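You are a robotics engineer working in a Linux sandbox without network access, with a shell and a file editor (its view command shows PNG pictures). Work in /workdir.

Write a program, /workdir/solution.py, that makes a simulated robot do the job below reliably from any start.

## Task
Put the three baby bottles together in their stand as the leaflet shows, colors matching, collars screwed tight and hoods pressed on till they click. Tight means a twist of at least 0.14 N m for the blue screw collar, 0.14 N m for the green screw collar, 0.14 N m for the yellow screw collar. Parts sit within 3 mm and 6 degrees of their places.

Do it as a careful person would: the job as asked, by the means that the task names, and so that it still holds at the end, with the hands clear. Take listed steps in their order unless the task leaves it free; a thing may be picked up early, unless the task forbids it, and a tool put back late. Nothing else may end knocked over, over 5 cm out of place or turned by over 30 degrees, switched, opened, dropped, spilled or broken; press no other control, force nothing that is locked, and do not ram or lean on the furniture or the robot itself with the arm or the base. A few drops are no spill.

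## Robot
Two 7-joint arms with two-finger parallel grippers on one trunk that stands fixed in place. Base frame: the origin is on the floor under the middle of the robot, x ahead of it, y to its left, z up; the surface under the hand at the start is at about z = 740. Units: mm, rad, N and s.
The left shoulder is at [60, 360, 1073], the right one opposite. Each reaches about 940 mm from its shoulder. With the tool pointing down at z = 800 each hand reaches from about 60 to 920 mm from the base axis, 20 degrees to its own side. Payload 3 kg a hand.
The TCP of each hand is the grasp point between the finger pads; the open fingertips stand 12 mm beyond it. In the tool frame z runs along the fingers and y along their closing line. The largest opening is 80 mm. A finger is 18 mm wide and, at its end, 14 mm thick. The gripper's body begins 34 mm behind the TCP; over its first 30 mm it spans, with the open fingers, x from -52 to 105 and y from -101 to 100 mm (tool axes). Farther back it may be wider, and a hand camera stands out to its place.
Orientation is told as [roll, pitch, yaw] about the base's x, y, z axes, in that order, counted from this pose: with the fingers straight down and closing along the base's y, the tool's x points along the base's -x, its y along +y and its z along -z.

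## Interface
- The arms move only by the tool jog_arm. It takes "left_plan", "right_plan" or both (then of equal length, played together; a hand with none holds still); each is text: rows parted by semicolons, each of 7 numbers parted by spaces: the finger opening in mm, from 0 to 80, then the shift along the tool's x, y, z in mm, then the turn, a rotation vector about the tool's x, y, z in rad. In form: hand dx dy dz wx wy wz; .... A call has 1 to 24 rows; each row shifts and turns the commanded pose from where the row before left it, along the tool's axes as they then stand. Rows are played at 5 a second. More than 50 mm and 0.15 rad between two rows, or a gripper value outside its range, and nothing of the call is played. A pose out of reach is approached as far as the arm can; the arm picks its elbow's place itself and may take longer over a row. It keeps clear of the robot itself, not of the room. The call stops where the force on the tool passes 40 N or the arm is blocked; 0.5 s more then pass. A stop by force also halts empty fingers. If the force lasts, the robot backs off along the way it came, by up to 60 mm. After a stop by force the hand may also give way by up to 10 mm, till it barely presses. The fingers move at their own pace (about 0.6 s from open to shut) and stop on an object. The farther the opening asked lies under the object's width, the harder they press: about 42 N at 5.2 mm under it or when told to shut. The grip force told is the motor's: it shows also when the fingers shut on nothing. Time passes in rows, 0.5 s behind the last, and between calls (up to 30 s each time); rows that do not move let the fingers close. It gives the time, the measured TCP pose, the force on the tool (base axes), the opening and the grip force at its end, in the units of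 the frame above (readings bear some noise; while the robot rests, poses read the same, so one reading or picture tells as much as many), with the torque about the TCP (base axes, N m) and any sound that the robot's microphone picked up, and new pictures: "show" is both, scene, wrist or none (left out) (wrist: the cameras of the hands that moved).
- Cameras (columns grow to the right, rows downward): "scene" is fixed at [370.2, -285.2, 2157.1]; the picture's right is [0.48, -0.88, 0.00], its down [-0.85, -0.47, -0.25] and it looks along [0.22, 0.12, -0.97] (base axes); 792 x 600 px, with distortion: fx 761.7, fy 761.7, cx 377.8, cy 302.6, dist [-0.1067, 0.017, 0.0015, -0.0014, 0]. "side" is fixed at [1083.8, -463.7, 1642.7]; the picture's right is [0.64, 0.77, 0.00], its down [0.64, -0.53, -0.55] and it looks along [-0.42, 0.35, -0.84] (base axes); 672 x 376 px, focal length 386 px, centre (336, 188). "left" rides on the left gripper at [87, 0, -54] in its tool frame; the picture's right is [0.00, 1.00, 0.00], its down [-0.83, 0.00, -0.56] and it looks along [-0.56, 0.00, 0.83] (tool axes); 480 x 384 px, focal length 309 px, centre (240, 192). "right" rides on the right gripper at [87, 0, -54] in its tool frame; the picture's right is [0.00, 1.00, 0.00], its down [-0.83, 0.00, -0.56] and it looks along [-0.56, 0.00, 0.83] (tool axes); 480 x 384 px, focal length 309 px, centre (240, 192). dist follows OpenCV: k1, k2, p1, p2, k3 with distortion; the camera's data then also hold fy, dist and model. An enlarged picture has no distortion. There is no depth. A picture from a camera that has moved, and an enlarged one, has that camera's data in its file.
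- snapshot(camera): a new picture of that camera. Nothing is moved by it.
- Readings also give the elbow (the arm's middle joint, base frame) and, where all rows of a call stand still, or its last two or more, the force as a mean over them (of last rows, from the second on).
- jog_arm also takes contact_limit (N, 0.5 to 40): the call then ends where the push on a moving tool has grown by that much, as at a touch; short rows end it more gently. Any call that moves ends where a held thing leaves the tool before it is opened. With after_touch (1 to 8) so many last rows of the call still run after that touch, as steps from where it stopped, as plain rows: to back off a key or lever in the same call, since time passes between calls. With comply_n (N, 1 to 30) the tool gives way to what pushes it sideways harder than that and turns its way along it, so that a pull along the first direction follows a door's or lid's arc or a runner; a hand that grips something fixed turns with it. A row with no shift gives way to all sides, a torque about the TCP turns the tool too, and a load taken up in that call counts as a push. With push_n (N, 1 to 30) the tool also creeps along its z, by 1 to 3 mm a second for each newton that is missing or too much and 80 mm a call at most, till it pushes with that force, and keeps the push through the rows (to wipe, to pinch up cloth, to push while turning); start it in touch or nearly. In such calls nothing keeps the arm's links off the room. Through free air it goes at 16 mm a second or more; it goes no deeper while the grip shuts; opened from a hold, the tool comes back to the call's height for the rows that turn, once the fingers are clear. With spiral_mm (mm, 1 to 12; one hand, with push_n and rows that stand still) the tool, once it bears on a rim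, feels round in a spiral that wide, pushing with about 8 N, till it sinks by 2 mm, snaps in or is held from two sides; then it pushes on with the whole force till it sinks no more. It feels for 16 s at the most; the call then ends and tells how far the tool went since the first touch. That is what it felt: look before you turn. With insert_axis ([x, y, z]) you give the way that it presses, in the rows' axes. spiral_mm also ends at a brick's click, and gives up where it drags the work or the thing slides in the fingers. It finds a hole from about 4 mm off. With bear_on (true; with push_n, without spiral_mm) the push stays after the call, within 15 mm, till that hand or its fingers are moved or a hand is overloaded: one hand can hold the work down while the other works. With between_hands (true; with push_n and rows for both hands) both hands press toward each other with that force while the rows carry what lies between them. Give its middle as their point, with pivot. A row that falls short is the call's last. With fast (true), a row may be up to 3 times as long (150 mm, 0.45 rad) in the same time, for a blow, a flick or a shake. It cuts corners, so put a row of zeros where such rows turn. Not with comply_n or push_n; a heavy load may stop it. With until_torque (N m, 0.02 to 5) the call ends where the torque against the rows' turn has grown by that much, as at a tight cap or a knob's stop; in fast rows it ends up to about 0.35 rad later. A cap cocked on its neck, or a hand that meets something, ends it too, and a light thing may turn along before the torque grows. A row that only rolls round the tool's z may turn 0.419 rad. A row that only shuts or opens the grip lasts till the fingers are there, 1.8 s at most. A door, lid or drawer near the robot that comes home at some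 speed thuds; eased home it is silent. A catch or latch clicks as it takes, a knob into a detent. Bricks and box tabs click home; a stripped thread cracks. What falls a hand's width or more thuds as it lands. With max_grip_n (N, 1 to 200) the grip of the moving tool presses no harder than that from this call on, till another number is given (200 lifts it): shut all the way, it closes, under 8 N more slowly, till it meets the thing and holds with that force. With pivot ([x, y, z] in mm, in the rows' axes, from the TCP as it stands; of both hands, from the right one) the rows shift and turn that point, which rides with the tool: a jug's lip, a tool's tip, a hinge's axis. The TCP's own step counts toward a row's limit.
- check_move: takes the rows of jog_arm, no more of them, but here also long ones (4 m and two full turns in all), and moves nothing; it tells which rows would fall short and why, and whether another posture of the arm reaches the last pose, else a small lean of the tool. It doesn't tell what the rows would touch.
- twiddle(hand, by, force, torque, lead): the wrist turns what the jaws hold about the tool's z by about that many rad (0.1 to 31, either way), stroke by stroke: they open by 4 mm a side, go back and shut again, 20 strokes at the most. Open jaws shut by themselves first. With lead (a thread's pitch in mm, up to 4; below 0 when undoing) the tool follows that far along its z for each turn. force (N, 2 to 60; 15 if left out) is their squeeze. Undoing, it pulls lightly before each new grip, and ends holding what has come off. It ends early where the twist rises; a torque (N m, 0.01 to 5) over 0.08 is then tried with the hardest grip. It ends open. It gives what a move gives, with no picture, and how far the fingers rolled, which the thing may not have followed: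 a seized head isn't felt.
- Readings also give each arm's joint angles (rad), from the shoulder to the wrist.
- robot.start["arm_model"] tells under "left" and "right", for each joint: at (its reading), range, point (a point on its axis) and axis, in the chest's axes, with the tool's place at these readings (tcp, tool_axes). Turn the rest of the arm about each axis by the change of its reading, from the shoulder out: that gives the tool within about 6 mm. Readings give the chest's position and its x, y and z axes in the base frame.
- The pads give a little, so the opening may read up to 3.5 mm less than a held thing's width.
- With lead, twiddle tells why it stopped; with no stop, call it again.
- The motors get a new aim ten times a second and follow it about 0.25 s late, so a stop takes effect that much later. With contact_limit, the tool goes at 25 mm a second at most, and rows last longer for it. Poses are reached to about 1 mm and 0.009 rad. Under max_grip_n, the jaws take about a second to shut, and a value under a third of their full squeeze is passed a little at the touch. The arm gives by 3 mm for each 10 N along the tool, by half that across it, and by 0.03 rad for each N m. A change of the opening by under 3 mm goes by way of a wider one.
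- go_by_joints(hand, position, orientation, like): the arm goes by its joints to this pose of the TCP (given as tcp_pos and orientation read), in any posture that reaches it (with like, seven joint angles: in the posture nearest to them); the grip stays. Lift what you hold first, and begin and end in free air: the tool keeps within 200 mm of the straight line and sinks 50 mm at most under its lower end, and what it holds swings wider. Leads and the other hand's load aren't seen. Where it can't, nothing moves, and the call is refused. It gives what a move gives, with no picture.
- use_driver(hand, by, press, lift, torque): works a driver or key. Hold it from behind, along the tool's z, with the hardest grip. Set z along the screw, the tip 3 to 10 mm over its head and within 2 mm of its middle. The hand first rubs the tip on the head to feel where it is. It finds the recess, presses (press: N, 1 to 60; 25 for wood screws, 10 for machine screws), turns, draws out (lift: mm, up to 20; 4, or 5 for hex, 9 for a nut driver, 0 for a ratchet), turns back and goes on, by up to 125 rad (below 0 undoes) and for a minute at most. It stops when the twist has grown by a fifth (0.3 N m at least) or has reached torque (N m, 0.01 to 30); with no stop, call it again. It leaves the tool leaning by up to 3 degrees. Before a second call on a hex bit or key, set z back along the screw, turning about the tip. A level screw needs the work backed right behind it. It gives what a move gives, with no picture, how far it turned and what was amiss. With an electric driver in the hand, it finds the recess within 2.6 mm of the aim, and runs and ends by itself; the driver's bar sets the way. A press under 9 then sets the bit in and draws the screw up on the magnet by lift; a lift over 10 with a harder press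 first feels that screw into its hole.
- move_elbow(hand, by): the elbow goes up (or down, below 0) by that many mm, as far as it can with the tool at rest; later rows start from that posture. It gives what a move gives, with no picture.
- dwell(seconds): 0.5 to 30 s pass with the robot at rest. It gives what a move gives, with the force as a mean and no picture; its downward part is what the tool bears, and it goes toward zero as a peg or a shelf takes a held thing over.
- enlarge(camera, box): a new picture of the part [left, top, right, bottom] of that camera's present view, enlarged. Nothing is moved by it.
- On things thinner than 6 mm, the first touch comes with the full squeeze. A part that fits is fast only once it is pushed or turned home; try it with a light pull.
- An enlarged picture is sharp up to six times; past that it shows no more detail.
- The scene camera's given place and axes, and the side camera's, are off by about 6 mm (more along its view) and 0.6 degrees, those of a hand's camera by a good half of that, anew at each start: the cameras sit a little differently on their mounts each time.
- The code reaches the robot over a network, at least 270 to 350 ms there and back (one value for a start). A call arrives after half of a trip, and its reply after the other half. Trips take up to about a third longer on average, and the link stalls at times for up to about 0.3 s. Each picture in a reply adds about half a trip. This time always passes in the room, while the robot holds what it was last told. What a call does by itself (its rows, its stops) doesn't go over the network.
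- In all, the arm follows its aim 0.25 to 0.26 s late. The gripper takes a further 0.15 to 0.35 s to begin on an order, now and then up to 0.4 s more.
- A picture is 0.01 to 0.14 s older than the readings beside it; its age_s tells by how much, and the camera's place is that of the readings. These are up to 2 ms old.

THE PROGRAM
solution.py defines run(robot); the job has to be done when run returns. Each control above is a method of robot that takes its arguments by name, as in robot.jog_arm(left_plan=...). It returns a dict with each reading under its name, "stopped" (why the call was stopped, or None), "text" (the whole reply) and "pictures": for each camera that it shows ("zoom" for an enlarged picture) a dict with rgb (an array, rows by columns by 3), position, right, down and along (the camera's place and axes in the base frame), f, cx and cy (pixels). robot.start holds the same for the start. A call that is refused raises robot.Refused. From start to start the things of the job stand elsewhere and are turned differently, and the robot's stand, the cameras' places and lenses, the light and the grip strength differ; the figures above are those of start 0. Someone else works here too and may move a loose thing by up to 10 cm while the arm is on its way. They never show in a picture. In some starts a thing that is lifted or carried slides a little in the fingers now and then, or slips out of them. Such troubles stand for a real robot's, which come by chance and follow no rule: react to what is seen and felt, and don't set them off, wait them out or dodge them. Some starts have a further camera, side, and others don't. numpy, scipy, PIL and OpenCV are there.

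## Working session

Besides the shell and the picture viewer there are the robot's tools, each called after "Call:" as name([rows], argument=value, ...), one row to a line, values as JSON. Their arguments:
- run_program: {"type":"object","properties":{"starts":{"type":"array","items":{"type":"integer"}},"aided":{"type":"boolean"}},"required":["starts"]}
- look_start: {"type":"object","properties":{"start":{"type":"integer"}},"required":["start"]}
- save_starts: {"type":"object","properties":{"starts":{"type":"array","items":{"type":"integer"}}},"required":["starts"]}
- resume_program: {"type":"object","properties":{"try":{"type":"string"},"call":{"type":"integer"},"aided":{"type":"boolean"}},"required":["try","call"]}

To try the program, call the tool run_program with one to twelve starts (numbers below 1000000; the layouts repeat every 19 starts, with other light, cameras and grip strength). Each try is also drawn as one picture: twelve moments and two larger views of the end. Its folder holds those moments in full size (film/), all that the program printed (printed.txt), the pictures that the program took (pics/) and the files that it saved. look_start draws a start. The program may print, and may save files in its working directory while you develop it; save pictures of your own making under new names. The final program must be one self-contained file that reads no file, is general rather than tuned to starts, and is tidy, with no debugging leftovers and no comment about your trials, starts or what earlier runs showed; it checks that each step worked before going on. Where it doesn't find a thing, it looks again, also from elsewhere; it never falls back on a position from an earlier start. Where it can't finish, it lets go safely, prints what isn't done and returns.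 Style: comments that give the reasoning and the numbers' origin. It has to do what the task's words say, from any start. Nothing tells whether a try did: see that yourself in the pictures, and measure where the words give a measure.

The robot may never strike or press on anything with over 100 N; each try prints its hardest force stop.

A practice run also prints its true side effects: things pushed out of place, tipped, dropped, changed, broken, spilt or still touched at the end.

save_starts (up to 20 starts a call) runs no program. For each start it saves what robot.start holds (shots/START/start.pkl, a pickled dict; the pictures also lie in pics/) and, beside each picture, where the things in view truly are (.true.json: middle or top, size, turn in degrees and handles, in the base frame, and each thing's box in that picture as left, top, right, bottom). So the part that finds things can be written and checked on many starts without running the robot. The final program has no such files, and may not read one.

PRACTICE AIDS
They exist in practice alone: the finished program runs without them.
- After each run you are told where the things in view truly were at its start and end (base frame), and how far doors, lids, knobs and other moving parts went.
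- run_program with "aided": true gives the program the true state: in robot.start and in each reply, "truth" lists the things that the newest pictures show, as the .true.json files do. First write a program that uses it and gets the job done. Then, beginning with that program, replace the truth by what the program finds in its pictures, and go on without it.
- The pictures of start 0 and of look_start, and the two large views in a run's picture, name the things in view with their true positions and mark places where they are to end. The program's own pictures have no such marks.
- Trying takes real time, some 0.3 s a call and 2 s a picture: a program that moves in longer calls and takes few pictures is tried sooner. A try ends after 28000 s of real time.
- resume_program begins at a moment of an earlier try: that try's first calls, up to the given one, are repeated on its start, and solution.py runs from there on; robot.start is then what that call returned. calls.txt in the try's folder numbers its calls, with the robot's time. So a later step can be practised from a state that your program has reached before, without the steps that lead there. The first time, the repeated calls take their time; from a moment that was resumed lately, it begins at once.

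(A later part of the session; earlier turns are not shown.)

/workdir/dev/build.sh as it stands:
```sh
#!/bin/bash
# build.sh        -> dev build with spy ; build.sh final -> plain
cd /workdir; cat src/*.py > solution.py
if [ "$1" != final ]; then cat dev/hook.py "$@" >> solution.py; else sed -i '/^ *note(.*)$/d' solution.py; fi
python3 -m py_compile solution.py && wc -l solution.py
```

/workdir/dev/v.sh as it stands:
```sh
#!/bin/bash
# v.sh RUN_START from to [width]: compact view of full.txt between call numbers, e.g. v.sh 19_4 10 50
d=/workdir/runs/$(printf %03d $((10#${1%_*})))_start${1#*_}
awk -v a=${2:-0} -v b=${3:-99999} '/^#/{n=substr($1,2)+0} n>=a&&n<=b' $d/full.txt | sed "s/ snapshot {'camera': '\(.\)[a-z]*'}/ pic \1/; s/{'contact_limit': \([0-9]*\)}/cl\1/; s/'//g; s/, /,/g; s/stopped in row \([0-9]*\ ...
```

```bash
cd /workdir; dev/v.sh 30_311 104 140 230 | grep -v "^ *$"; for s in 304 305 309 311; do echo $s; grep -c CHORE runs/030_start$s/full.txt; grep "locate\|misplaced\|spiral\|fallen" runs/030_start$s/full.txt | cut -c1-150; done
```

```text
#104 move/go r n=6 p=[725.1,-175.9,899.6] o=[-0.002,0.014,0.901] F=[0.0,0.2,-0.3] Tz=0.0 w=62.4
#105 pic r
 stand {blue: np.float64(0.88),green: np.float64(0.78),yellow: np.float64(0.83)} [-0.9 0.6] -0.006
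 inspect green bottle [1.11 1.05 0. 0. 0. 0. 0. ] [0.8] 1.5
 CHORE put the yellow bottle in its ring
#106 move/go r n=11 p=[733.5,-343.9,894.5] o=[0.004,0.002,0.061] F=[0.3,-0.3,0.1] Tz=0.02 w=62.4
#107 pic r
#108 feel/approach r n=7 cl4 p=[733.4,-346.8,844.4] o=[0.004,0.002,0.061] F=[0.1,0.1,-0.1] Tz=-0.01 w=62.4
#109 feel/approach r n=9 cl4 p=[732.7,-346.3,825.2] o=[0.004,0.002,0.061] F=[0.0,-0.8,-0.6] Tz=0.01 w=62.4
#110 grip/close_on r n=1 {g: 25} p=[732.7,-346.3,825.3] o=[0.002,0.001,0.059] F=[0.3,0.4,0.1] Tz=-0.02 w=48.5
#111 pic r
 held [-0.6 -0.3 85.3] [ 0.6 -0.3 0. ] 1.0
#112 move/pick r n=3 p=[732.1,-346.5,840.5] o=[0.003,0.001,0.059] F=[0.7,-0.1,-0.5] Tz=0.0 w=48.5
#113 move/go r n=15 p=[719.8,-248.7,881.9] o=[0.007,-0.004,0.797] F=[0.6,-1.1,-0.4] Tz=-0.03 w=48.5
#114 pic r
 stand {blue: np.float64(0.89),green: np.float64(1.24),yellow: np.float64(0.8)} [ 0.2 -0.1] 0.0
 grip [1.17,-0.12,-1.91,0.0,-0.01] [1.]
 grip [0.3] [1.]
#115 feel/approach r n=4 cl4 p=[719.0,-249.4,868.0] o=[0.007,-0.004,0.797] F=[0.1,1.2,-1.1] Tz=0.05 w=48.5
#116 feel/approach r n=3 cl4 p=[720.3,-249.5,861.2] o=[0.007,-0.004,0.797] F=[0.7,-0.4,-0.7] Tz=0.01 w=48.5
#117 feel/approach r n=12 cl4 p=[720.9,-249.0,851.1] o=[-0.002,-0.007,0.799] F=[-1.1,0.0,6.5] Tz=-0.01 w=37.4 STOP r7 force
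 short 20.1 [-1.1 0. 6.5]
#118 mount/work r n=3 {push_n: 6,spiral_mm: 3} p=[719.5,-250.4,854.4] o=[-0.002,-0.002,0.792] F=[0.8,-0.5,4.5] Tz=0.05 w=33.2 [the right tool went since the first touch: [-1.5,-1.4,3.6]]
 spiral 23.4 [-0.71 0.5 6.17]
While trying to put the yellow bottle in its ring: the yellow bottle came to rest 23 mm over its place.
#119 move/recover l n=2 p=[418.5,519.7,1031.5] o=[0.0,0.003,-0.002] F=[0.1,-0.9,-0.4] Tz=0.0 w=46.6
#120 dwell {seconds: 1}
 CHORE put down the yellow bottle
#121 move/go r n=13 p=[662.3,-365.1,894.9] o=[0.009,0.009,0.051] F=[-0.2,-0.2,-0.7] Tz=0.03 w=33.2
#122 pic r
 grip [4.8,0.06,13.65,-0.0,-0.05] [0.8]
 grip [-20.66] [0.96]
#123 feel/approach r n=5 cl4 p=[662.9,-365.0,865.7] o=[0.009,0.009,0.051] F=[-0.2,-0.1,-0.3] Tz=0.0 w=33.2
#124 feel/approach r n=3 cl4 p=[661.6,-364.0,858.8] o=[0.009,0.009,0.051] F=[-0.5,0.0,0.1] Tz=-0.01 w=33.2
#125 feel/approach r n=3 cl4 p=[662.1,-365.1,855.2] o=[0.009,0.009,0.051] F=[-0.3,0.6,-0.5] Tz=0.01 w=33.2
#126 feel/approach r n=5 cl4 p=[663.0,-363.7,849.6] o=[0.009,0.009,0.051] F=[-0.5,0.5,-0.5] Tz=-0.03 w=33.2
#127 feel/lower r n=21 cl3 p=[663.3,-363.7,848.4] o=[0.009,0.009,0.051] F=[-0.2,-0.6,-0.4] Tz=0.02 w=33.2 STOP r2 force
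 put 2.7 0.01
#128 grip/release r n=1 {g: 200} p=[663.3,-363.7,848.4] o=[0.009,0.009,0.051] F=[-0.5,-0.5,0.4] Tz=0.01 w=46.9
#129 move/let_go r n=6 p=[662.3,-364.2,917.6] o=[0.009,0.009,0.051] F=[-0.6,0.3,-0.3] Tz=0.0 w=46.9
#130 pic r
 CHORE check the blue bottle
#131 move/go r n=12 p=[732.0,-97.8,900.0] o=[-0.004,0.003,1.005] F=[0.2,0.2,-0.7] Tz=-0.03 w=63.0
#132 pic r
 stand {blue: np.float64(0.95),green: np.float64(1.09),yellow: np.float64(0.0)} [ 0.1 -0. ] 0.003
 inspect blue bottle [-0.4 2.08 0. 0. 0. 0. 0. ] [0.77] 1.3
#133 move/go r n=17 p=[732.3,-96.4,899.6] o=[0.0,-0.009,-1.096] F=[0.5,0.5,0.3] Tz=0.0 w=63.0
#134 pic r
 stand {blue: np.float64(0.85),green: np.float64(0.84),yellow: np.float64(0.69)} [-0.1 0.1] -0.002
 inspect blue bottle [-0.11 -2.33 0. 0. 0. 0. 0. ] [0.77] 1.4
 CHORE check the green bottle
#135 move/go r n=17 p=[726.7,-172.3,899.6] o=[-0.002,-0.002,0.902] F=[0.6,-0.1,0.7] Tz=-0.01 w=63.0
#136 pic r
 stand {blue: np.float64(0.9),green: np.float64(1.14),yellow: np.float64(0.92)} [ 0. -0.] -0.0
 inspect green bottle [-0.03 0.02 0. 0. 0. 0. 0. ] [0.77] 1.5
#137 move/go r n=16 p=[727.2,-172.5,900.5] o=[0.0,-0.005,-1.044] F=[-0.3,-0.2,-0.3] Tz=0.01 w=63.0
#138 pic r
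 stand {blue: np.float64(0.94),green: np.float64(0.8),yellow: np.float64(0.81)} [-0.1 -0.3] -0.003
 inspect green bottle [-0.37 -2.04 0. 0. 0. 0. 0. ] [0.79] 1.2
 CHORE put the yellow bottle in its ring
#139 move/go r n=12 p=[662.7,-363.4,893.5] o=[-0.003,-0.002,0.023] F=[0.1,0.1,0.0] Tz=0.0 w=63.0
#140 pic r
304
35
#67 t=176.9 mount/work l n=3 {'push_n': 6, 'spiral_mm': 3} p=[782.7, 120.7, 830.9] o=[0.004, -0.002, -0.358] F=[0.4, -2.0, 6.0] Tz=0.0 w=47.8 ['the le
      spiral -1.0 [ 0.35 -0.29  5.12]
#104 t=272.9 mount/work l n=3 {'push_n': 6, 'spiral_mm': 3} p=[781.4, 45.2, 831.0] o=[-0.005, 0.005, -1.058] F=[-2.4, 1.1, 5.3] Tz=0.03 w=48.7 ['the l
      spiral 0.2 [-0.72 -0.44  5.25]
      locate yellow bottle [ 801. -144.  760.] [ 806.1 -144.1  795.9] [-0.02 -0.01  1.  ] 0.9
#155 t=403.3 mount/work r n=3 {'push_n': 6, 'spiral_mm': 3} p=[768.8, -29.2, 830.4] o=[-0.007, -0.014, 0.983] F=[2.9, -0.3, 4.7] Tz=-0.04 w=47.4 ['the
      spiral -0.2 [ 0.12 -0.18  5.08]
#174 t=460.3 mount/work l n=3 {'push_n': 6, 'spiral_mm': 3} p=[784.0, 125.2, 870.7] o=[0.0, 0.009, -0.335] F=[0.1, -1.7, 5.4] Tz=0.0 w=25.6 ['the left
      spiral 0.4 [ 0.37 -0.51  5.66]
      locate green hood [ 646. -141.  760.] [ 649.8 -139.7  761.5] [-0.03 -0.    1.  ] 0.94
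305
36
#78 t=273.3 mount/work l n=3 {'push_n': 6, 'spiral_mm': 3} p=[696.7, -47.2, 830.5] o=[-0.011, -0.007, -0.568] F=[-0.7, -3.8, 6.3] Tz=0.01 w=48.7 ['the
      spiral -0.6 [0.38 0.52 5.24]
      locate blue hood [682.  83. 760.] [685.1  81.5 762.1] [-0.03 -0.02  1.  ] 0.91
309
31
#91 t=320.7 mount/work r n=3 {'push_n': 6, 'spiral_mm': 3} p=[815.7, -207.4, 830.4] o=[0.005, 0.003, 0.272] F=[-2.9, -1.0, 6.7] Tz=-0.01 w=48.3 ['the 
      spiral -0.1 [0.48 0.4  5.23]
#236 t=636.4 mount/work r n=3 {'push_n': 6, 'spiral_mm': 3} p=[813.7, -207.8, 864.1] o=[0.003, 0.002, 0.981] F=[-0.9, 1.3, 5.3] Tz=-0.01 w=45.7 ['the 
      spiral -0.2 [-0.34 -0.12  5.69]
#582 t=1325.1 mount/work r n=3 {'push_n': 6, 'spiral_mm': 3} p=[794.0, -54.9, 880.8] o=[0.011, 0.04, 0.883] F=[-1.8, 0.4, 0.1] Tz=0.02 w=47.3 ['the ri
      spiral 2.5 [-0.99  0.67  3.76]
311
37
#58 t=150.2 mount/work r n=3 {'push_n': 6, 'spiral_mm': 3} p=[733.2, -94.3, 830.5] o=[0.016, -0.005, 0.436] F=[-0.9, 3.6, 3.4] Tz=0.0 w=47.3 ['the rig
      spiral -0.2 [-0.08  0.01  5.23]
      locate green bottle [ 656. -358.  760.] [ 663.  -358.   796.7] [-0.01  0.    1.  ] 0.91
#100 t=253.3 mount/work r n=3 {'push_n': 6, 'spiral_mm': 3} p=[723.7, -175.7, 831.3] o=[0.005, -0.012, 0.921] F=[0.4, 4.8, 4.4] Tz=-0.04 w=48.4 ['the 
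      spiral -1.0 [0.41 1.45 5.14]
#118 t=303.2 mount/work r n=3 {'push_n': 6, 'spiral_mm': 3} p=[719.5, -250.4, 854.4] o=[-0.002, -0.002, 0.792] F=[0.8, -0.5, 4.5] Tz=0.05 w=33.2 ['the
      spiral 23.4 [-0.71  0.5   6.17]
#223 t=536.8 mount/work r n=3 {'push_n': 6, 'spiral_mm': 3} p=[732.5, -96.2, 863.9] o=[0.009, 0.011, 0.691] F=[-2.4, 1.6, 6.0] Tz=0.05 w=47.0 ['the ri
      spiral -0.9 [-0.49 -0.45  5.66]
```

```bash
cd /workdir; cat dev/y2.py; echo ------; cat dev/y3.py
```

```text
def _run(robot):
    job=Job(robot); sp=robot.start['truth']
    st=[t for t in sp if 'stand' in t['name']][0]; k=int(st['centre'][0]+st['centre'][1])%4
    chores=job.chores; done=[]
    stages=['nipple','collar','screw','hood']
    def knock(colour,angle):
        stack=job.table.stacks[colour]; top=stack[-1]; arm,_=job.survey_stack(colour,HOVER)
        d=heading(angle); z=TABLE+(128 if top.kind!='hood' else 135)
        if top.kind=='nipple': z=TABLE+126
        yaw=arm.middle_yaw(top.foot)+wrap(2*(angle-arm.middle_yaw(top.foot)))/2
        r={'nipple':14,'collar':20,'hood':23}[top.kind]
        p=Pose.tilted([*(top.foot-(r+9+4)*d)[:2],z],yaw)
        arm.move([p.at_height(TABLE+200)],0); arm.move([p],stride=15)
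        arm.move([p.shifted(23*d)],stride=12); arm.move([p.shifted(10*d),p.shifted(10*d).at_height(TABLE+200)],stride=20)
        arm.grip(60); job.unchecked.add(colour); note('KNOCKED',colour,top.kind,angle); job.look(arm)
    def mine():
        if job.table:
            c=list(job.table.stacks)[1]; s=job.table.stacks[c]
            stage={3:'nipple',4:'screw' if s[-1] in job.fast else 'collar',5:'hood'}.get(len(s))
            if stage and c not in job.unchecked and done.count(stage)<2 and not any(a.held for a in job.arms):
                done.append(stage); yield 'knock',knock,c,(k+len(done))*0.8
        for ch in chores():
            if job.table and ch[0].startswith(('put the','screw','press','bring')) and list(job.table.stacks)[1] not in ch[0]: continue
            yield ch
    job.chores=mine
    global PATIENCE; PATIENCE=14
    job.work()
------
# drops over the stack, and knocks
def _run(robot):
    job=Job(robot); sp=robot.start['truth']
    st=[t for t in sp if 'stand' in t['name']][0]; k=int(st['centre'][0]+st['centre'][1]); rng=np.random.default_rng(k)
    chores=job.chores; done=[]; dropped=[]
    lower=job.lower
    def lower2(arm,foot,yaw,entry,beyond):
        if foot[2]>TABLE+3 and dropped.count(arm.held.kind)<2 and str(arm.held)+str(foot[:2].round(-1)) not in dropped:
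            dropped.extend([arm.held.kind,str(arm.held)+str(foot[:2].round(-1))])
            arm.move([arm.aim.shifted(np.array([*rng.normal(0,1.5,2),-rng.uniform(0,22)]))])
            print('DROP',arm.held); h=arm.held; arm.held=None; arm.grip(min(arm.width+12,80)); arm.move([arm.aim.shifted(10*UP)]); arm.grip(0,25); arm.held=h
            raise Trouble('dropped on purpose')
        return lower(arm,foot,yaw,entry,beyond)
    job.lower=lower2
    def knock(colour,angle):
        stack=job.table.stacks[colour]; top=stack[-1]; arm,_=job.survey_stack(colour,HOVER)
        d=heading(angle); z=TABLE+{'bottle':105,'nipple':126,'collar':128,'hood':135}[top.kind]
        yaw=arm.middle_yaw(top.foot)+wrap(2*(angle-arm.middle_yaw(top.foot)))/2
        r={'bottle':20,'nipple':14,'collar':20,'hood':23}[top.kind]
        p=Pose.tilted([*(top.foot-(r+9+4)*d)[:2],z],yaw)
        arm.move([p.at_height(TABLE+200)],0); arm.move([p],stride=15)
        arm.move([p.shifted((z-TABLE)/5.6*d)],stride=12); arm.move([p.shifted(10*d),p.shifted(10*d).at_height(TABLE+200)],stride=20)
        arm.grip(60); job.unchecked.add(colour); note('KNOCKED',colour,top.kind,angle); job.look(arm)
    def mine():
        if job.table:
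            c=list(job.table.stacks)[1]; s=job.table.stacks[c]
            stage={2:'bottle',4:'screw' if s[-1] in job.fast else None}.get(len(s))
            if stage and not job.unchecked-{x for x in COLOURS if len(job.table.stacks[x])==1} and done.count(stage)<2 and not any(a.held for a in job.arms):
                done.append(stage); line=job.table.rings[2].foot-job.table.rings[0].foot
                yield 'knock',knock,c,np.arctan2(line[1],line[0])+np.pi/2+rng.uniform(-.7,.7)+np.pi*len(done)
        yield from chores()
    job.chores=mine
    try: job.work()
    finally: job.chores=chores; job.finish()
```

```bash
cd /workdir; sed -i 's/job.unchecked.add(colour)/job.unchecked[colour]=2/; s/not job.unchecked-{/not set(job.unchecked)-{/' dev/y2.py dev/y3.py; dev/build.sh dev/y3.py
```

```text
2172 solution.py
```

Call:
run_program(starts=[12,14,15,3], aided=true)

```text
start 12: the program ran to its end; ended at 1551 s after 749 calls; force stops 0; side effects: none; picture: runs/034_start12/film.png
truly, at the start (base frame, mm): baby bottle stand middle [700.0, -180.0, 754.0], turned -90.0 degrees; blue baby bottle middle [749.0, 76.0, 794.0], turned 135.0 degrees; bottle nipple middle [612.0, -344.0, 761.0], turned -73.0 degrees; green baby bottle middle [803.0, -208.0, 794.0], turned -140.0 degrees; bottle nipple middle [800.0, -280.0, 761.0], turned -110.0 degrees; yellow baby bottle middle [589.0, -188.0, 794.0], turned -18.0 degrees; bottle nipple middle [669.0, 114.0, 761.0], turned -151.0 degrees; blue screw collar middle [720.0, -406.0, 748.0], turned -90.0 degrees; blue bottle hood middle [633.0, 301.0, 762.0], turned 148.0 degrees; green screw collar middle [572.0, 30.0, 748.0], turned -21.0 degrees; green bottle hood middle [733.0, -673.0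, 762.0], turned 125.0 degrees; yellow screw collar middle [666.0, -4.0, 748.0], turned -172.0 degrees; yellow bottle hood middle [802.0, 165.0, 762.0], turned 119.0 degrees
truly, at the end (base frame, mm): baby bottle stand middle [703.0, -179.0, 754.0], turned -90.0 degrees; blue baby bottle middle [704.0, -103.0, 800.0], turned 150.0 degrees; bottle nipple middle [704.0, -254.0, 869.0], turned -83.0 degrees; green baby bottle middle [703.0, -179.0, 800.0], turned -96.0 degrees; bottle nipple middle [704.0, -103.0, 869.0], turned 145.0 degrees; yellow baby bottle middle [704.0, -254.0, 800.0], turned -35.0 degrees; bottle nipple middle [704.0, -179.0, 869.0], turned -176.0 degrees; blue screw collar middle [704.0, -103.0, 852.0], turned -47.0 degrees; blue bottle hood middle [704.0, -103.0, 877.0], turned 130.0 degrees; green screw collar middle [703.0, -179.0, 852.0], turned -10.0 degrees; green bottle hood middle [703.0, -179.0, 877.0], turned -175.0 degrees; yellow screw collar middle [704.0, -254.0, 852.0], turned 159.0 degrees; yellow bottle hood middle [704.0, -254.0, 877.0], turned 110.0 degrees
#38 DROP yellow bottle
#39 EVENT [701, -257, 848, 0] -> yellow bottle [700, -255, 800] t0
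#41 While trying to put the yellow bottle in its ring: dropped on purpose.
#59 DROP green bottle
#60 EVENT [698, -179, 847, 0] -> green bottle [700, -180, 800] t0
#62 While trying to put the green bottle in its ring: dropped on purpose.
#80 EVENT [710, -178, 804, 12] -> green bottle [699, -180, 800] t0
#110 While trying to check the green bottle: the green bottle wasn't seen to sit in its place.
#164 DROP nipple
#167 While trying to put the nipple on the yellow bottle: dropped on purpose.
#194 DROP nipple
#197 While trying to put the nipple on the green bottle: dropped on purpose.
#219 While trying to check the green bottle: the nipple wasn't seen to sit in its place.
#261 DROP yellow collar
#262 EVENT [699, -254, 923, 0] -> yellow collar [701, -255, 858] t0
#264 While trying to put the collar on the yellow bottle: dropped on purpose.
#354 DROP green collar
#355 EVENT [704, -179, 909, 0] -> green collar [702, -180, 858] t0
#357 While trying to put the collar on the green bottle: dropped on purpose.
#443 EVENT [703, -180, 800, 0] -> green bottle [711, -178, 803] t11
#444 EVENT [711, -178, 803, 11] -> green bottle [702, -179, 800] t0
#444 EVENT [721, -177, 854, 11] -> green collar [702, -179, 852] t0
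#444 EVENT [725, -177, 871, 11] -> nipple [702, -179, 869] t0
#456 EVENT [687, -180, 854, 9] -> green collar [703, -179, 852] t0
#456 EVENT [684, -180, 871, 9] -> nipple [703, -179, 869] t0
#575 DROP yellow hood
#576 EVENT [703, -255, 937, 0] -> yellow hood [703, -254, 878] t0
#578 While trying to put the hood on the yellow bottle: dropped on purpose.
#617 DROP green hood
#620 While trying to put the hood on the green bottle: dropped on purpose.
#644 While trying to check the green bottle: the green hood wasn't seen to sit in its place.
#665 While trying to check the green bottle: the green hood wasn't seen to sit in its place.
#686 While trying to check the green bottle: the green hood wasn't seen to sit in its place.
#749 All three bottles are put together.
#749 cpu 78 wall 1531

start 14: the program ran to its end; ended at 1950 s after 900 calls; force stops 0; side effects: none; picture: runs/034_start14/film.png
truly, at the start (base frame, mm): baby bottle stand middle [733.0, -69.0, 754.0], turned -92.0 degrees; blue baby bottle middle [632.0, 40.0, 794.0], turned 32.0 degrees; bottle nipple middle [747.0, 238.0, 761.0], turned -173.0 degrees; green baby bottle middle [727.0, -271.0, 794.0], turned 63.0 degrees; bottle nipple middle [803.0, -454.0, 761.0], turned -166.0 degrees; yellow baby bottle middle [841.0, -23.0, 794.0], turned -140.0 degrees; bottle nipple middle [636.0, -163.0, 761.0], turned 141.0 degrees; blue screw collar middle [759.0, -361.0, 748.0], turned -179.0 degrees; blue bottle hood middle [619.0, 199.0, 762.0], turned 88.0 degrees; green screw collar middle [690.0, 312.0, 748.0], turned -2.0 degrees; green bottle hood middle [669.0, -469.0, 762.0], turned 4.0 degrees; yellow screw collar middle [853.0, -116.0, 748.0], turned -165.0 degrees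; yellow bottle hood middle [815.0, 141.0, 762.0], turned 76.0 degrees
truly, at the end (base frame, mm): baby bottle stand middle [727.0, -69.0, 754.0], turned -92.0 degrees; blue baby bottle middle [731.0, 7.0, 800.0], turned 1.0 degrees; bottle nipple middle [732.0, 7.0, 869.0], turned -137.0 degrees; green baby bottle middle [727.0, -69.0, 800.0], turned 126.0 degrees; bottle nipple middle [726.0, -145.0, 869.0], turned -147.0 degrees; yellow baby bottle middle [725.0, -145.0, 800.0], turned -169.0 degrees; bottle nipple middle [751.0, -29.0, 758.0], turned -80.0 degrees; blue screw collar middle [731.0, 7.0, 852.0], turned -139.0 degrees; blue bottle hood middle [731.0, 7.0, 877.0], turned 57.0 degrees; green screw collar middle [719.0, -80.0, 853.0], turned -11.0 degrees; green bottle hood middle [669.0, -469.0, 762.0], turned 4.0 degrees; yellow screw collar middle [725.0, -145.0, 852.0], turned 85.0 degrees; yellow bottle hood middle [725.0, -145.0, 877.0], turned 39.0 degrees
sn't seen to sit in its place.
#250 While trying to check the green bottle: the green bottle wasn't seen to sit in its place.
#272 While trying to check the green bottle: the green bottle wasn't seen to sit in its place.
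#295 While trying to check the green bottle: the green bottle wasn't seen to sit in its place.
#333 DROP nipple
#336 While trying to put the nipple on the yellow bottle: dropped on purpose.
#361 DROP nipple
#362 EVENT [723, -74, 904, 1] -> nipple [748, -32, 758] t108
#364 While trying to put the nipple on the green bottle: dropped on purpose.
#379 EVENT [747, 238, 761, 0] -> nipple [815, 213, 761] t0
#380 EVENT [815, 213, 761, 0] -> nipple [828, 208, 761] t0
#380 While trying to put the nipple on the blue bottle: the nipple was not where it had been.
#422 DROP yellow collar
#423 EVENT [721, -143, 911, 0] -> yellow collar [722, -146, 858] t0
#425 While trying to put the collar on the yellow bottle: dropped on purpose.
#533 DROP green collar
#534 EVENT [722, -69, 908, 0] -> green collar [718, -69, 856] t33
#536 While trying to put the collar on the green bottle: dropped on purpose.
#552 While trying to screw the green collar tight: the green collar isn't seen on its bottle.
#568 While trying to screw the green collar tight: the green collar isn't seen on its bottle.
#582 While trying to screw the green collar tight: the green collar isn't seen on its bottle.
#596 While trying to screw the green collar tight: the green collar isn't seen on its bottle.
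#614 While trying to screw the green collar tight: the fingers shut to 0.1 mm on the green collar.
#632 While trying to screw the green collar tight: the green collar isn't seen on its bottle.
#646 While trying to screw the green collar tight: the green collar isn't seen on its bottle.
#660 While trying to screw the green collar tight: the green collar isn't seen on its bottle.
#788 DROP yellow hood
#789 EVENT [731, -146, 942, 0] -> yellow hood [736, -146, 878] t17
#791 While trying to put the hood on the yellow bottle: dropped on purpose.
#810 While trying to check the yellow bottle: the yellow hood wasn't seen to sit in its place.
#846 DROP blue hood
#847 EVENT [736, 5, 932, 1] -> blue hood [741, 3, 878] t16
#849 While trying to put the hood on the blue bottle: dropped on purpose.
#875 While trying to check the blue bottle: the blue hood wasn't seen to sit in its place.
#900 Not done: check the green bottle; screw the green collar tight; put the hood on the green bottle.
#900 cpu 92 wall 1830

start 15: the program ran to its end; ended at 1872 s after 863 calls; force stops 0; side effects: none; picture: runs/034_start15/film.png
truly, at the start (base frame, mm): baby bottle stand middle [756.0, -77.0, 754.0], turned -96.0 degrees; blue baby bottle middle [553.0, 61.0, 794.0], turned -10.0 degrees; bottle nipple middle [640.0, 13.0, 761.0], turned 135.0 degrees; green baby bottle middle [644.0, -386.0, 794.0], turned -53.0 degrees; bottle nipple middle [551.0, -424.0, 761.0], turned 67.0 degrees; yellow baby bottle middle [604.0, -498.0, 794.0], turned -9.0 degrees; bottle nipple middle [796.0, -265.0, 761.0], turned -98.0 degrees; blue screw collar middle [742.0, -409.0, 748.0], turned 105.0 degrees; blue bottle hood middle [602.0, 300.0, 762.0], turned -77.0 degrees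; green screw collar middle [559.0, -51.0, 748.0], turned -26.0 degrees; green bottle hood middle [729.0, -280.0, 762.0], turned 80.0 degrees; yellow screw collar middle [677.0, 153.0, 748.0], turned 85.0 degrees; yellow bottle hood middle [756.0, 324.0, 762.0], turned -76.0 degrees
truly, at the end (base frame, mm): baby bottle stand middle [751.0, -79.0, 754.0], turned -96.0 degrees; blue baby bottle middle [758.0, -3.0, 800.0], turned -50.0 degrees; bottle nipple middle [750.0, -78.0, 869.0], turned 149.0 degrees; green baby bottle middle [750.0, -78.0, 800.0], turned -12.0 degrees; bottle nipple middle [743.0, -155.0, 869.0], turned 83.0 degrees; yellow baby bottle middle [744.0, -155.0, 800.0], turned -13.0 degrees; bottle nipple middle [758.0, -3.0, 869.0], turned -70.0 degrees; blue screw collar middle [758.0, -3.0, 852.0], turned 169.0 degrees; blue bottle hood middle [758.0, -3.0, 877.0], turned -97.0 degrees; green screw collar middle [750.0, -78.0, 852.0], turned -26.0 degrees; green bottle hood middle [750.0, -78.0, 877.0], turned 84.0 degrees; yellow screw collar middle [744.0, -155.0, 852.0], turned 78.0 degrees; yellow bottle hood middle [744.0, -155.0, 877.0], turned -102.0 degrees
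e [749, -153, 800] t0
#41 While trying to put the yellow bottle in its ring: dropped on purpose.
#60 DROP green bottle
#61 EVENT [754, -78, 834, 0] -> green bottle [756, -77, 800] t0
#63 While trying to put the green bottle in its ring: dropped on purpose.
#100 While trying to check the green bottle: the green bottle wasn't seen to sit in its place.
#133 While trying to check the green bottle: the green bottle wasn't seen to sit in its place.
#158 While trying to check the green bottle: the green bottle wasn't seen to sit in its place.
#179 While trying to check the green bottle: the green bottle wasn't seen to sit in its place.
#200 While trying to check the green bottle: the green bottle wasn't seen to sit in its place.
#212 EVENT [750, -152, 800, 0] -> yellow bottle [740, -157, 800] t0
#247 DROP nipple
#250 While trying to put the nipple on the yellow bottle: dropped on purpose.
#276 DROP nipple
#279 While trying to put the nipple on the green bottle: dropped on purpose.
#293 While trying to check the green bottle: the nipple wasn't seen to sit in its place.
#400 DROP yellow collar
#401 EVENT [739, -161, 920, 0] -> yellow collar [739, -157, 858] t0
#403 While trying to put the collar on the yellow bottle: dropped on purpose.
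#491 DROP green collar
#492 EVENT [750, -79, 928, 0] -> green collar [749, -81, 858] t0
#494 While trying to put the collar on the green bottle: dropped on purpose.
#579 EVENT [751, -80, 800, 1] -> green bottle [758, -83, 804] t11
#580 EVENT [758, -83, 804, 11] -> green bottle [749, -80, 800] t0
#580 EVENT [767, -86, 855, 11] -> green collar [749, -80, 852] t0
#580 EVENT [770, -87, 871, 11] -> nipple [749, -80, 869] t0
#591 EVENT [749, -80, 800, 0] -> green bottle [742, -78, 803] t10
#592 EVENT [742, -78, 803, 10] -> green bottle [750, -80, 800] t0
#592 EVENT [734, -74, 854, 10] -> green collar [750, -80, 852] t0
#592 EVENT [731, -73, 871, 10] -> nipple [750, -80, 869] t0
#713 DROP yellow hood
#714 EVENT [744, -155, 934, 0] -> yellow hood [743, -155, 878] t0
#716 While trying to put the hood on the yellow bottle: dropped on purpose.
#756 DROP green hood
#757 EVENT [755, -83, 936, 0] -> green hood [760, -86, 877] t18
#759 While trying to put the hood on the green bottle: dropped on purpose.
#783 While trying to check the green bottle: the green hood wasn't seen to sit in its place.
#804 While trying to check the green bottle: the green hood wasn't seen to sit in its place.
#863 Not done: check the green bottle.
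#863 cpu 94 wall 1842

start 3: the program ran to its end; ended at 1719 s after 786 calls; force stops 0; side effects: none; picture: runs/034_start3/film.png
truly, at the start (base frame, mm): baby bottle stand middle [707.0, -40.0, 754.0], turned -103.0 degrees; blue baby bottle middle [603.0, 140.0, 794.0], turned -56.0 degrees; bottle nipple middle [606.0, 322.0, 761.0], turned 21.0 degrees; green baby bottle middle [859.0, -379.0, 794.0], turned 58.0 degrees; bottle nipple middle [558.0, -255.0, 761.0], turned 164.0 degrees; yellow baby bottle middle [767.0, -239.0, 794.0], turned 143.0 degrees; bottle nipple middle [571.0, 32.0, 761.0], turned -174.0 degrees; blue screw collar middle [611.0, -490.0, 748.0], turned -70.0 degrees; blue bottle hood middle [718.0, 136.0, 762.0], turned 144.0 degrees; green screw collar middle [857.0, 211.0, 748.0], turned -177.0 degrees; green bottle hood middle [631.0, -349.0, 762.0], turned -10.0 degrees; yellow screw collar middle [587.0, -117.0, 748.0], turned -138.0 degrees; yellow bottle hood middle [745.0, 259.0, 762.0], turned -76.0 degrees; leaflet middle [938.0, -76.0, 873.0], turned -85.0 degrees
truly, at the end (base frame, mm): baby bottle stand middle [708.0, -40.0, 754.0], turned -102.0 degrees; blue baby bottle middle [723.0, 34.0, 800.0], turned -58.0 degrees; bottle nipple middle [813.0, -59.0, 761.0], turned -21.0 degrees; green baby bottle middle [708.0, -40.0, 800.0], turned 101.0 degrees; bottle nipple middle [693.0, -114.0, 869.0], turned 169.0 degrees; yellow baby bottle middle [693.0, -115.0, 800.0], turned 142.0 degrees; bottle nipple middle [708.0, -39.0, 869.0], turned -173.0 degrees; blue screw collar middle [611.0, -490.0, 748.0], turned -70.0 degrees; blue bottle hood middle [718.0, 136.0, 762.0],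 turned 144.0 degrees; green screw collar middle [945.0, 202.0, 748.0], turned -173.0 degrees; green bottle hood middle [631.0, -349.0, 762.0], turned -10.0 degrees; yellow screw collar middle [693.0, -115.0, 852.0], turned -147.0 degrees; yellow bottle hood middle [693.0, -115.0, 877.0], turned -110.0 degrees
le trying to put the nipple on the yellow bottle: dropped on purpose.
#264 DROP nipple
#265 EVENT [700, -38, 904, 0] -> nipple [813, -59, 761] t0
#267 While trying to put the nipple on the green bottle: dropped on purpose.
#282 While trying to check the green bottle: the nipple wasn't seen to sit in its place.
#324 While trying to put the nipple on the blue bottle: no hand could get at the nipple.
#340 While trying to put the nipple on the blue bottle: no hand could get at the nipple.
#357 While trying to put the nipple on the blue bottle: no hand could get at the nipple.
#373 While trying to put the nipple on the blue bottle: no hand could get at the nipple.
#390 While trying to put the nipple on the blue bottle: no hand could get at the nipple.
#406 While trying to put the nipple on the blue bottle: no hand could get at the nipple.
#424 While trying to put the nipple on the blue bottle: no hand could get at the nipple.
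#440 While trying to put the nipple on the blue bottle: no hand could get at the nipple.
#470 DROP yellow collar
#471 EVENT [688, -114, 909, 1] -> yellow collar [687, -116, 858] t0
#473 While trying to put the collar on the yellow bottle: dropped on purpose.
#564 EVENT [857, 211, 748, 0] -> green collar [923, 205, 748] t0
#565 EVENT [923, 205, 748, 0] -> green collar [945, 202, 748] t0
#565 While trying to put the collar on the green bottle: the green collar was not where it had been.
#581 While trying to put the collar on the green bottle: no hand could get at the green collar.
#599 While trying to put the collar on the green bottle: no hand could get at the green collar.
#615 While trying to put the collar on the green bottle: no hand could get at the green collar.
#632 While trying to put the collar on the green bottle: no hand could get at the green collar.
#648 While trying to put the collar on the green bottle: no hand could get at the green collar.
#666 While trying to put the collar on the green bottle: no hand could get at the green collar.
#682 While trying to put the collar on the green bottle: no hand could get at the green collar.
#731 DROP yellow hood
#734 While trying to put the hood on the yellow bottle: dropped on purpose.
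#755 While trying to check the yellow bottle: the yellow hood wasn't seen to sit in its place.
#786 Not done: put the nipple on the blue bottle; put the collar on the green bottle; put the hood on the green bottle; put the collar on the blue bottle; put the hood on the blue bottle.
#786 cpu 98 wall 1536
```

```bash
cd /workdir; dev/v.sh 34_14 358 378 250 | grep -v "^ *$"; cat dev/pics.py; cat dev/load.py; cd dev; python3 pics.py 34_14 $(../dev/v.sh 34_14 364 378 | grep " pic " | sed 's/#\([0-9]*\).*/\1/')
```

```text
#358 move/pick r n=3 p=[637.2,-162.2,778.1] o=[-0.003,-0.002,0.222] F=[-0.1,0.2,0.7] Tz=0.0 w=25.5 | nipple [636,-163,777] t0
#359 move/go r n=17 p=[725.8,-70.0,906.7] o=[-0.005,-0.007,0.443] F=[-0.7,0.2,-0.6] Tz=0.01 w=25.5 | nipple [724,-71,906] t1
#360 pic r
 stand {blue: np.float64(0.92),green: np.float64(0.77),yellow: np.float64(1.19)} [-2. -1.6] -0.026
 grip [1.24,0.17,-1.17,-0.0,-0.01] [0.75]
 grip [0.43] [0.82]
 inspect green bottle [2.79 2.4 0. 0. 0. 0. 0. ] [0.78] 1.1
#361 move/lower2 r n=3 p=[724.9,-72.6,904.8] o=[-0.005,-0.007,0.443] F=[-0.5,0.0,-0.7] Tz=-0.01 w=25.5 | nipple [723,-74,904] t1
DROP nipple
#362 grip/lower2 r n=1 {g: 200} p=[724.9,-72.7,904.8] o=[-0.005,-0.007,0.452] F=[0.1,0.8,0.0] Tz=0.0 w=37.7 [heard: thud]
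EVENT [723,-74,904,1] -> nipple [748,-32,758] t108 | nipple [748,-32,758] t108
#363 move/lower2 r n=3 p=[724.8,-72.5,914.8] o=[-0.005,-0.007,0.452] F=[-0.1,0.5,0.3] Tz=-0.02 w=37.7 | nipple [748,-29,758] t109
#364 grip/lower2 r n=1 {g: 25} p=[724.8,-72.4,914.8] o=[-0.005,-0.007,0.452] F=[0.2,0.3,-0.2] Tz=-0.02 w=0.1
While trying to put the nipple on the green bottle: dropped on purpose.
#365 move/recover l n=2 p=[419.8,521.1,1026.5] o=[-0.003,-0.002,-0.001] F=[-0.2,0.5,0.1] Tz=-0.02 w=62.8
#366 dwell {seconds: 1}
#367 grip/release r n=1 {g: 200} p=[724.8,-72.4,914.8] o=[-0.005,-0.007,0.452] F=[-0.8,-0.6,-1.0] Tz=0.04 w=14.1
#368 move/recover r n=3 p=[725.8,-72.5,930.4] o=[-0.005,-0.009,0.452] F=[-0.6,0.6,-0.9] Tz=0.02 w=14.1
 CHORE check the yellow bottle
#369 move/go r n=7 p=[721.4,-147.0,940.7] o=[0.002,0.004,0.345] F=[0.1,1.0,0.0] Tz=0.02 w=39.9
#370 pic r
 stand {blue: np.float64(0.77),green: np.float64(1.16),yellow: np.float64(1.07)} [0.1 0.2] -0.001
 inspect nipple [-0.08 0.63 -0.08 0.18 0.46 -0. 0. ] [0.69 1. ] 0.8
#371 move/go r n=10 p=[721.7,-145.3,941.7] o=[-0.004,0.0,-0.701] F=[-1.1,0.2,-0.1] Tz=0.03 w=39.9
#372 pic r
 stand {blue: np.float64(0.66),green: np.float64(1.1),yellow: np.float64(1.05)} [-0.5 0.1] 0.002
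 inspect nipple [ 0.13 -0.55 0.12 0.31 -0.72 -0.02 0.01] [0.72 0.79] 0.9
 CHORE check the blue bottle
#373 move/park r n=15 p=[417.0,-517.0,1031.0] o=[-0.004,0.0,-0.003] F=[0.7,-0.4,0.8] Tz=0.0 w=39.9
#374 move/go l n=18 p=[727.1,6.0,899.9] o=[-0.002,-0.005,-0.972] F=[0.1,0.2,0.3] Tz=-0.03 w=62.8
#375 pic l
 stand {blue: np.float64(1.14),green: np.float64(0.87),yellow: np.float64(1.0)} [-0. -0.1] -0.002
 inspect blue bottle [ 0.03 -0.2 0. 0. 0. 0. 0. ] [0.79] 0.9
#376 move/go l n=20 p=[726.4,6.9,900.4] o=[-0.007,0.0,0.82] F=[-0.4,0.6,1.1] Tz=-0.03 w=62.8
#377 move_elbow {hand: left,by: 25.867212900727054}
#378 pic l
 stand {blue: np.float64(0.78),green: np.float64(1.16),yellow: np.float64(0.0)} [-0.5 -0.2] 0.0
 inspect blue bottle [0.6 1.71 0. 0. 0. 0. 0. ] [0.79] 1.5
 CHORE put the nipple on the blue bottle
# pics.py RUN call call ... : sheet of the pictures taken at these calls
from lg import *
L=getlog(sys.argv[1]); ims=[]
for n in sys.argv[2:]:
    n=int(n)
    for c,p in L[n][2]['pictures'].items():
        im=np.ascontiguousarray(p['rgb'][...,::-1]); im=cv2.resize(im,(480,384)); im=np.uint8(np.clip(im*1.25,0,255))
        cv2.putText(im,f'{n} {c}',(5,15),0,.5,(0,255,255),1); ims.append(im)
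grid(ims,min(len(ims),3))
import glob,pickle,json,sys,time
def load(upto='99'):
    src=''.join(open(f).read() for f in sorted(glob.glob('/workdir/src/*.py')) if f.split('/')[-1][:2]<=upto)
    import types
    m=types.ModuleType('sol'); sys.modules['sol']=m; open('/tmp/sol.py','w').write(src); exec(compile(src,'/tmp/sol.py','exec'),m.__dict__); return m
```

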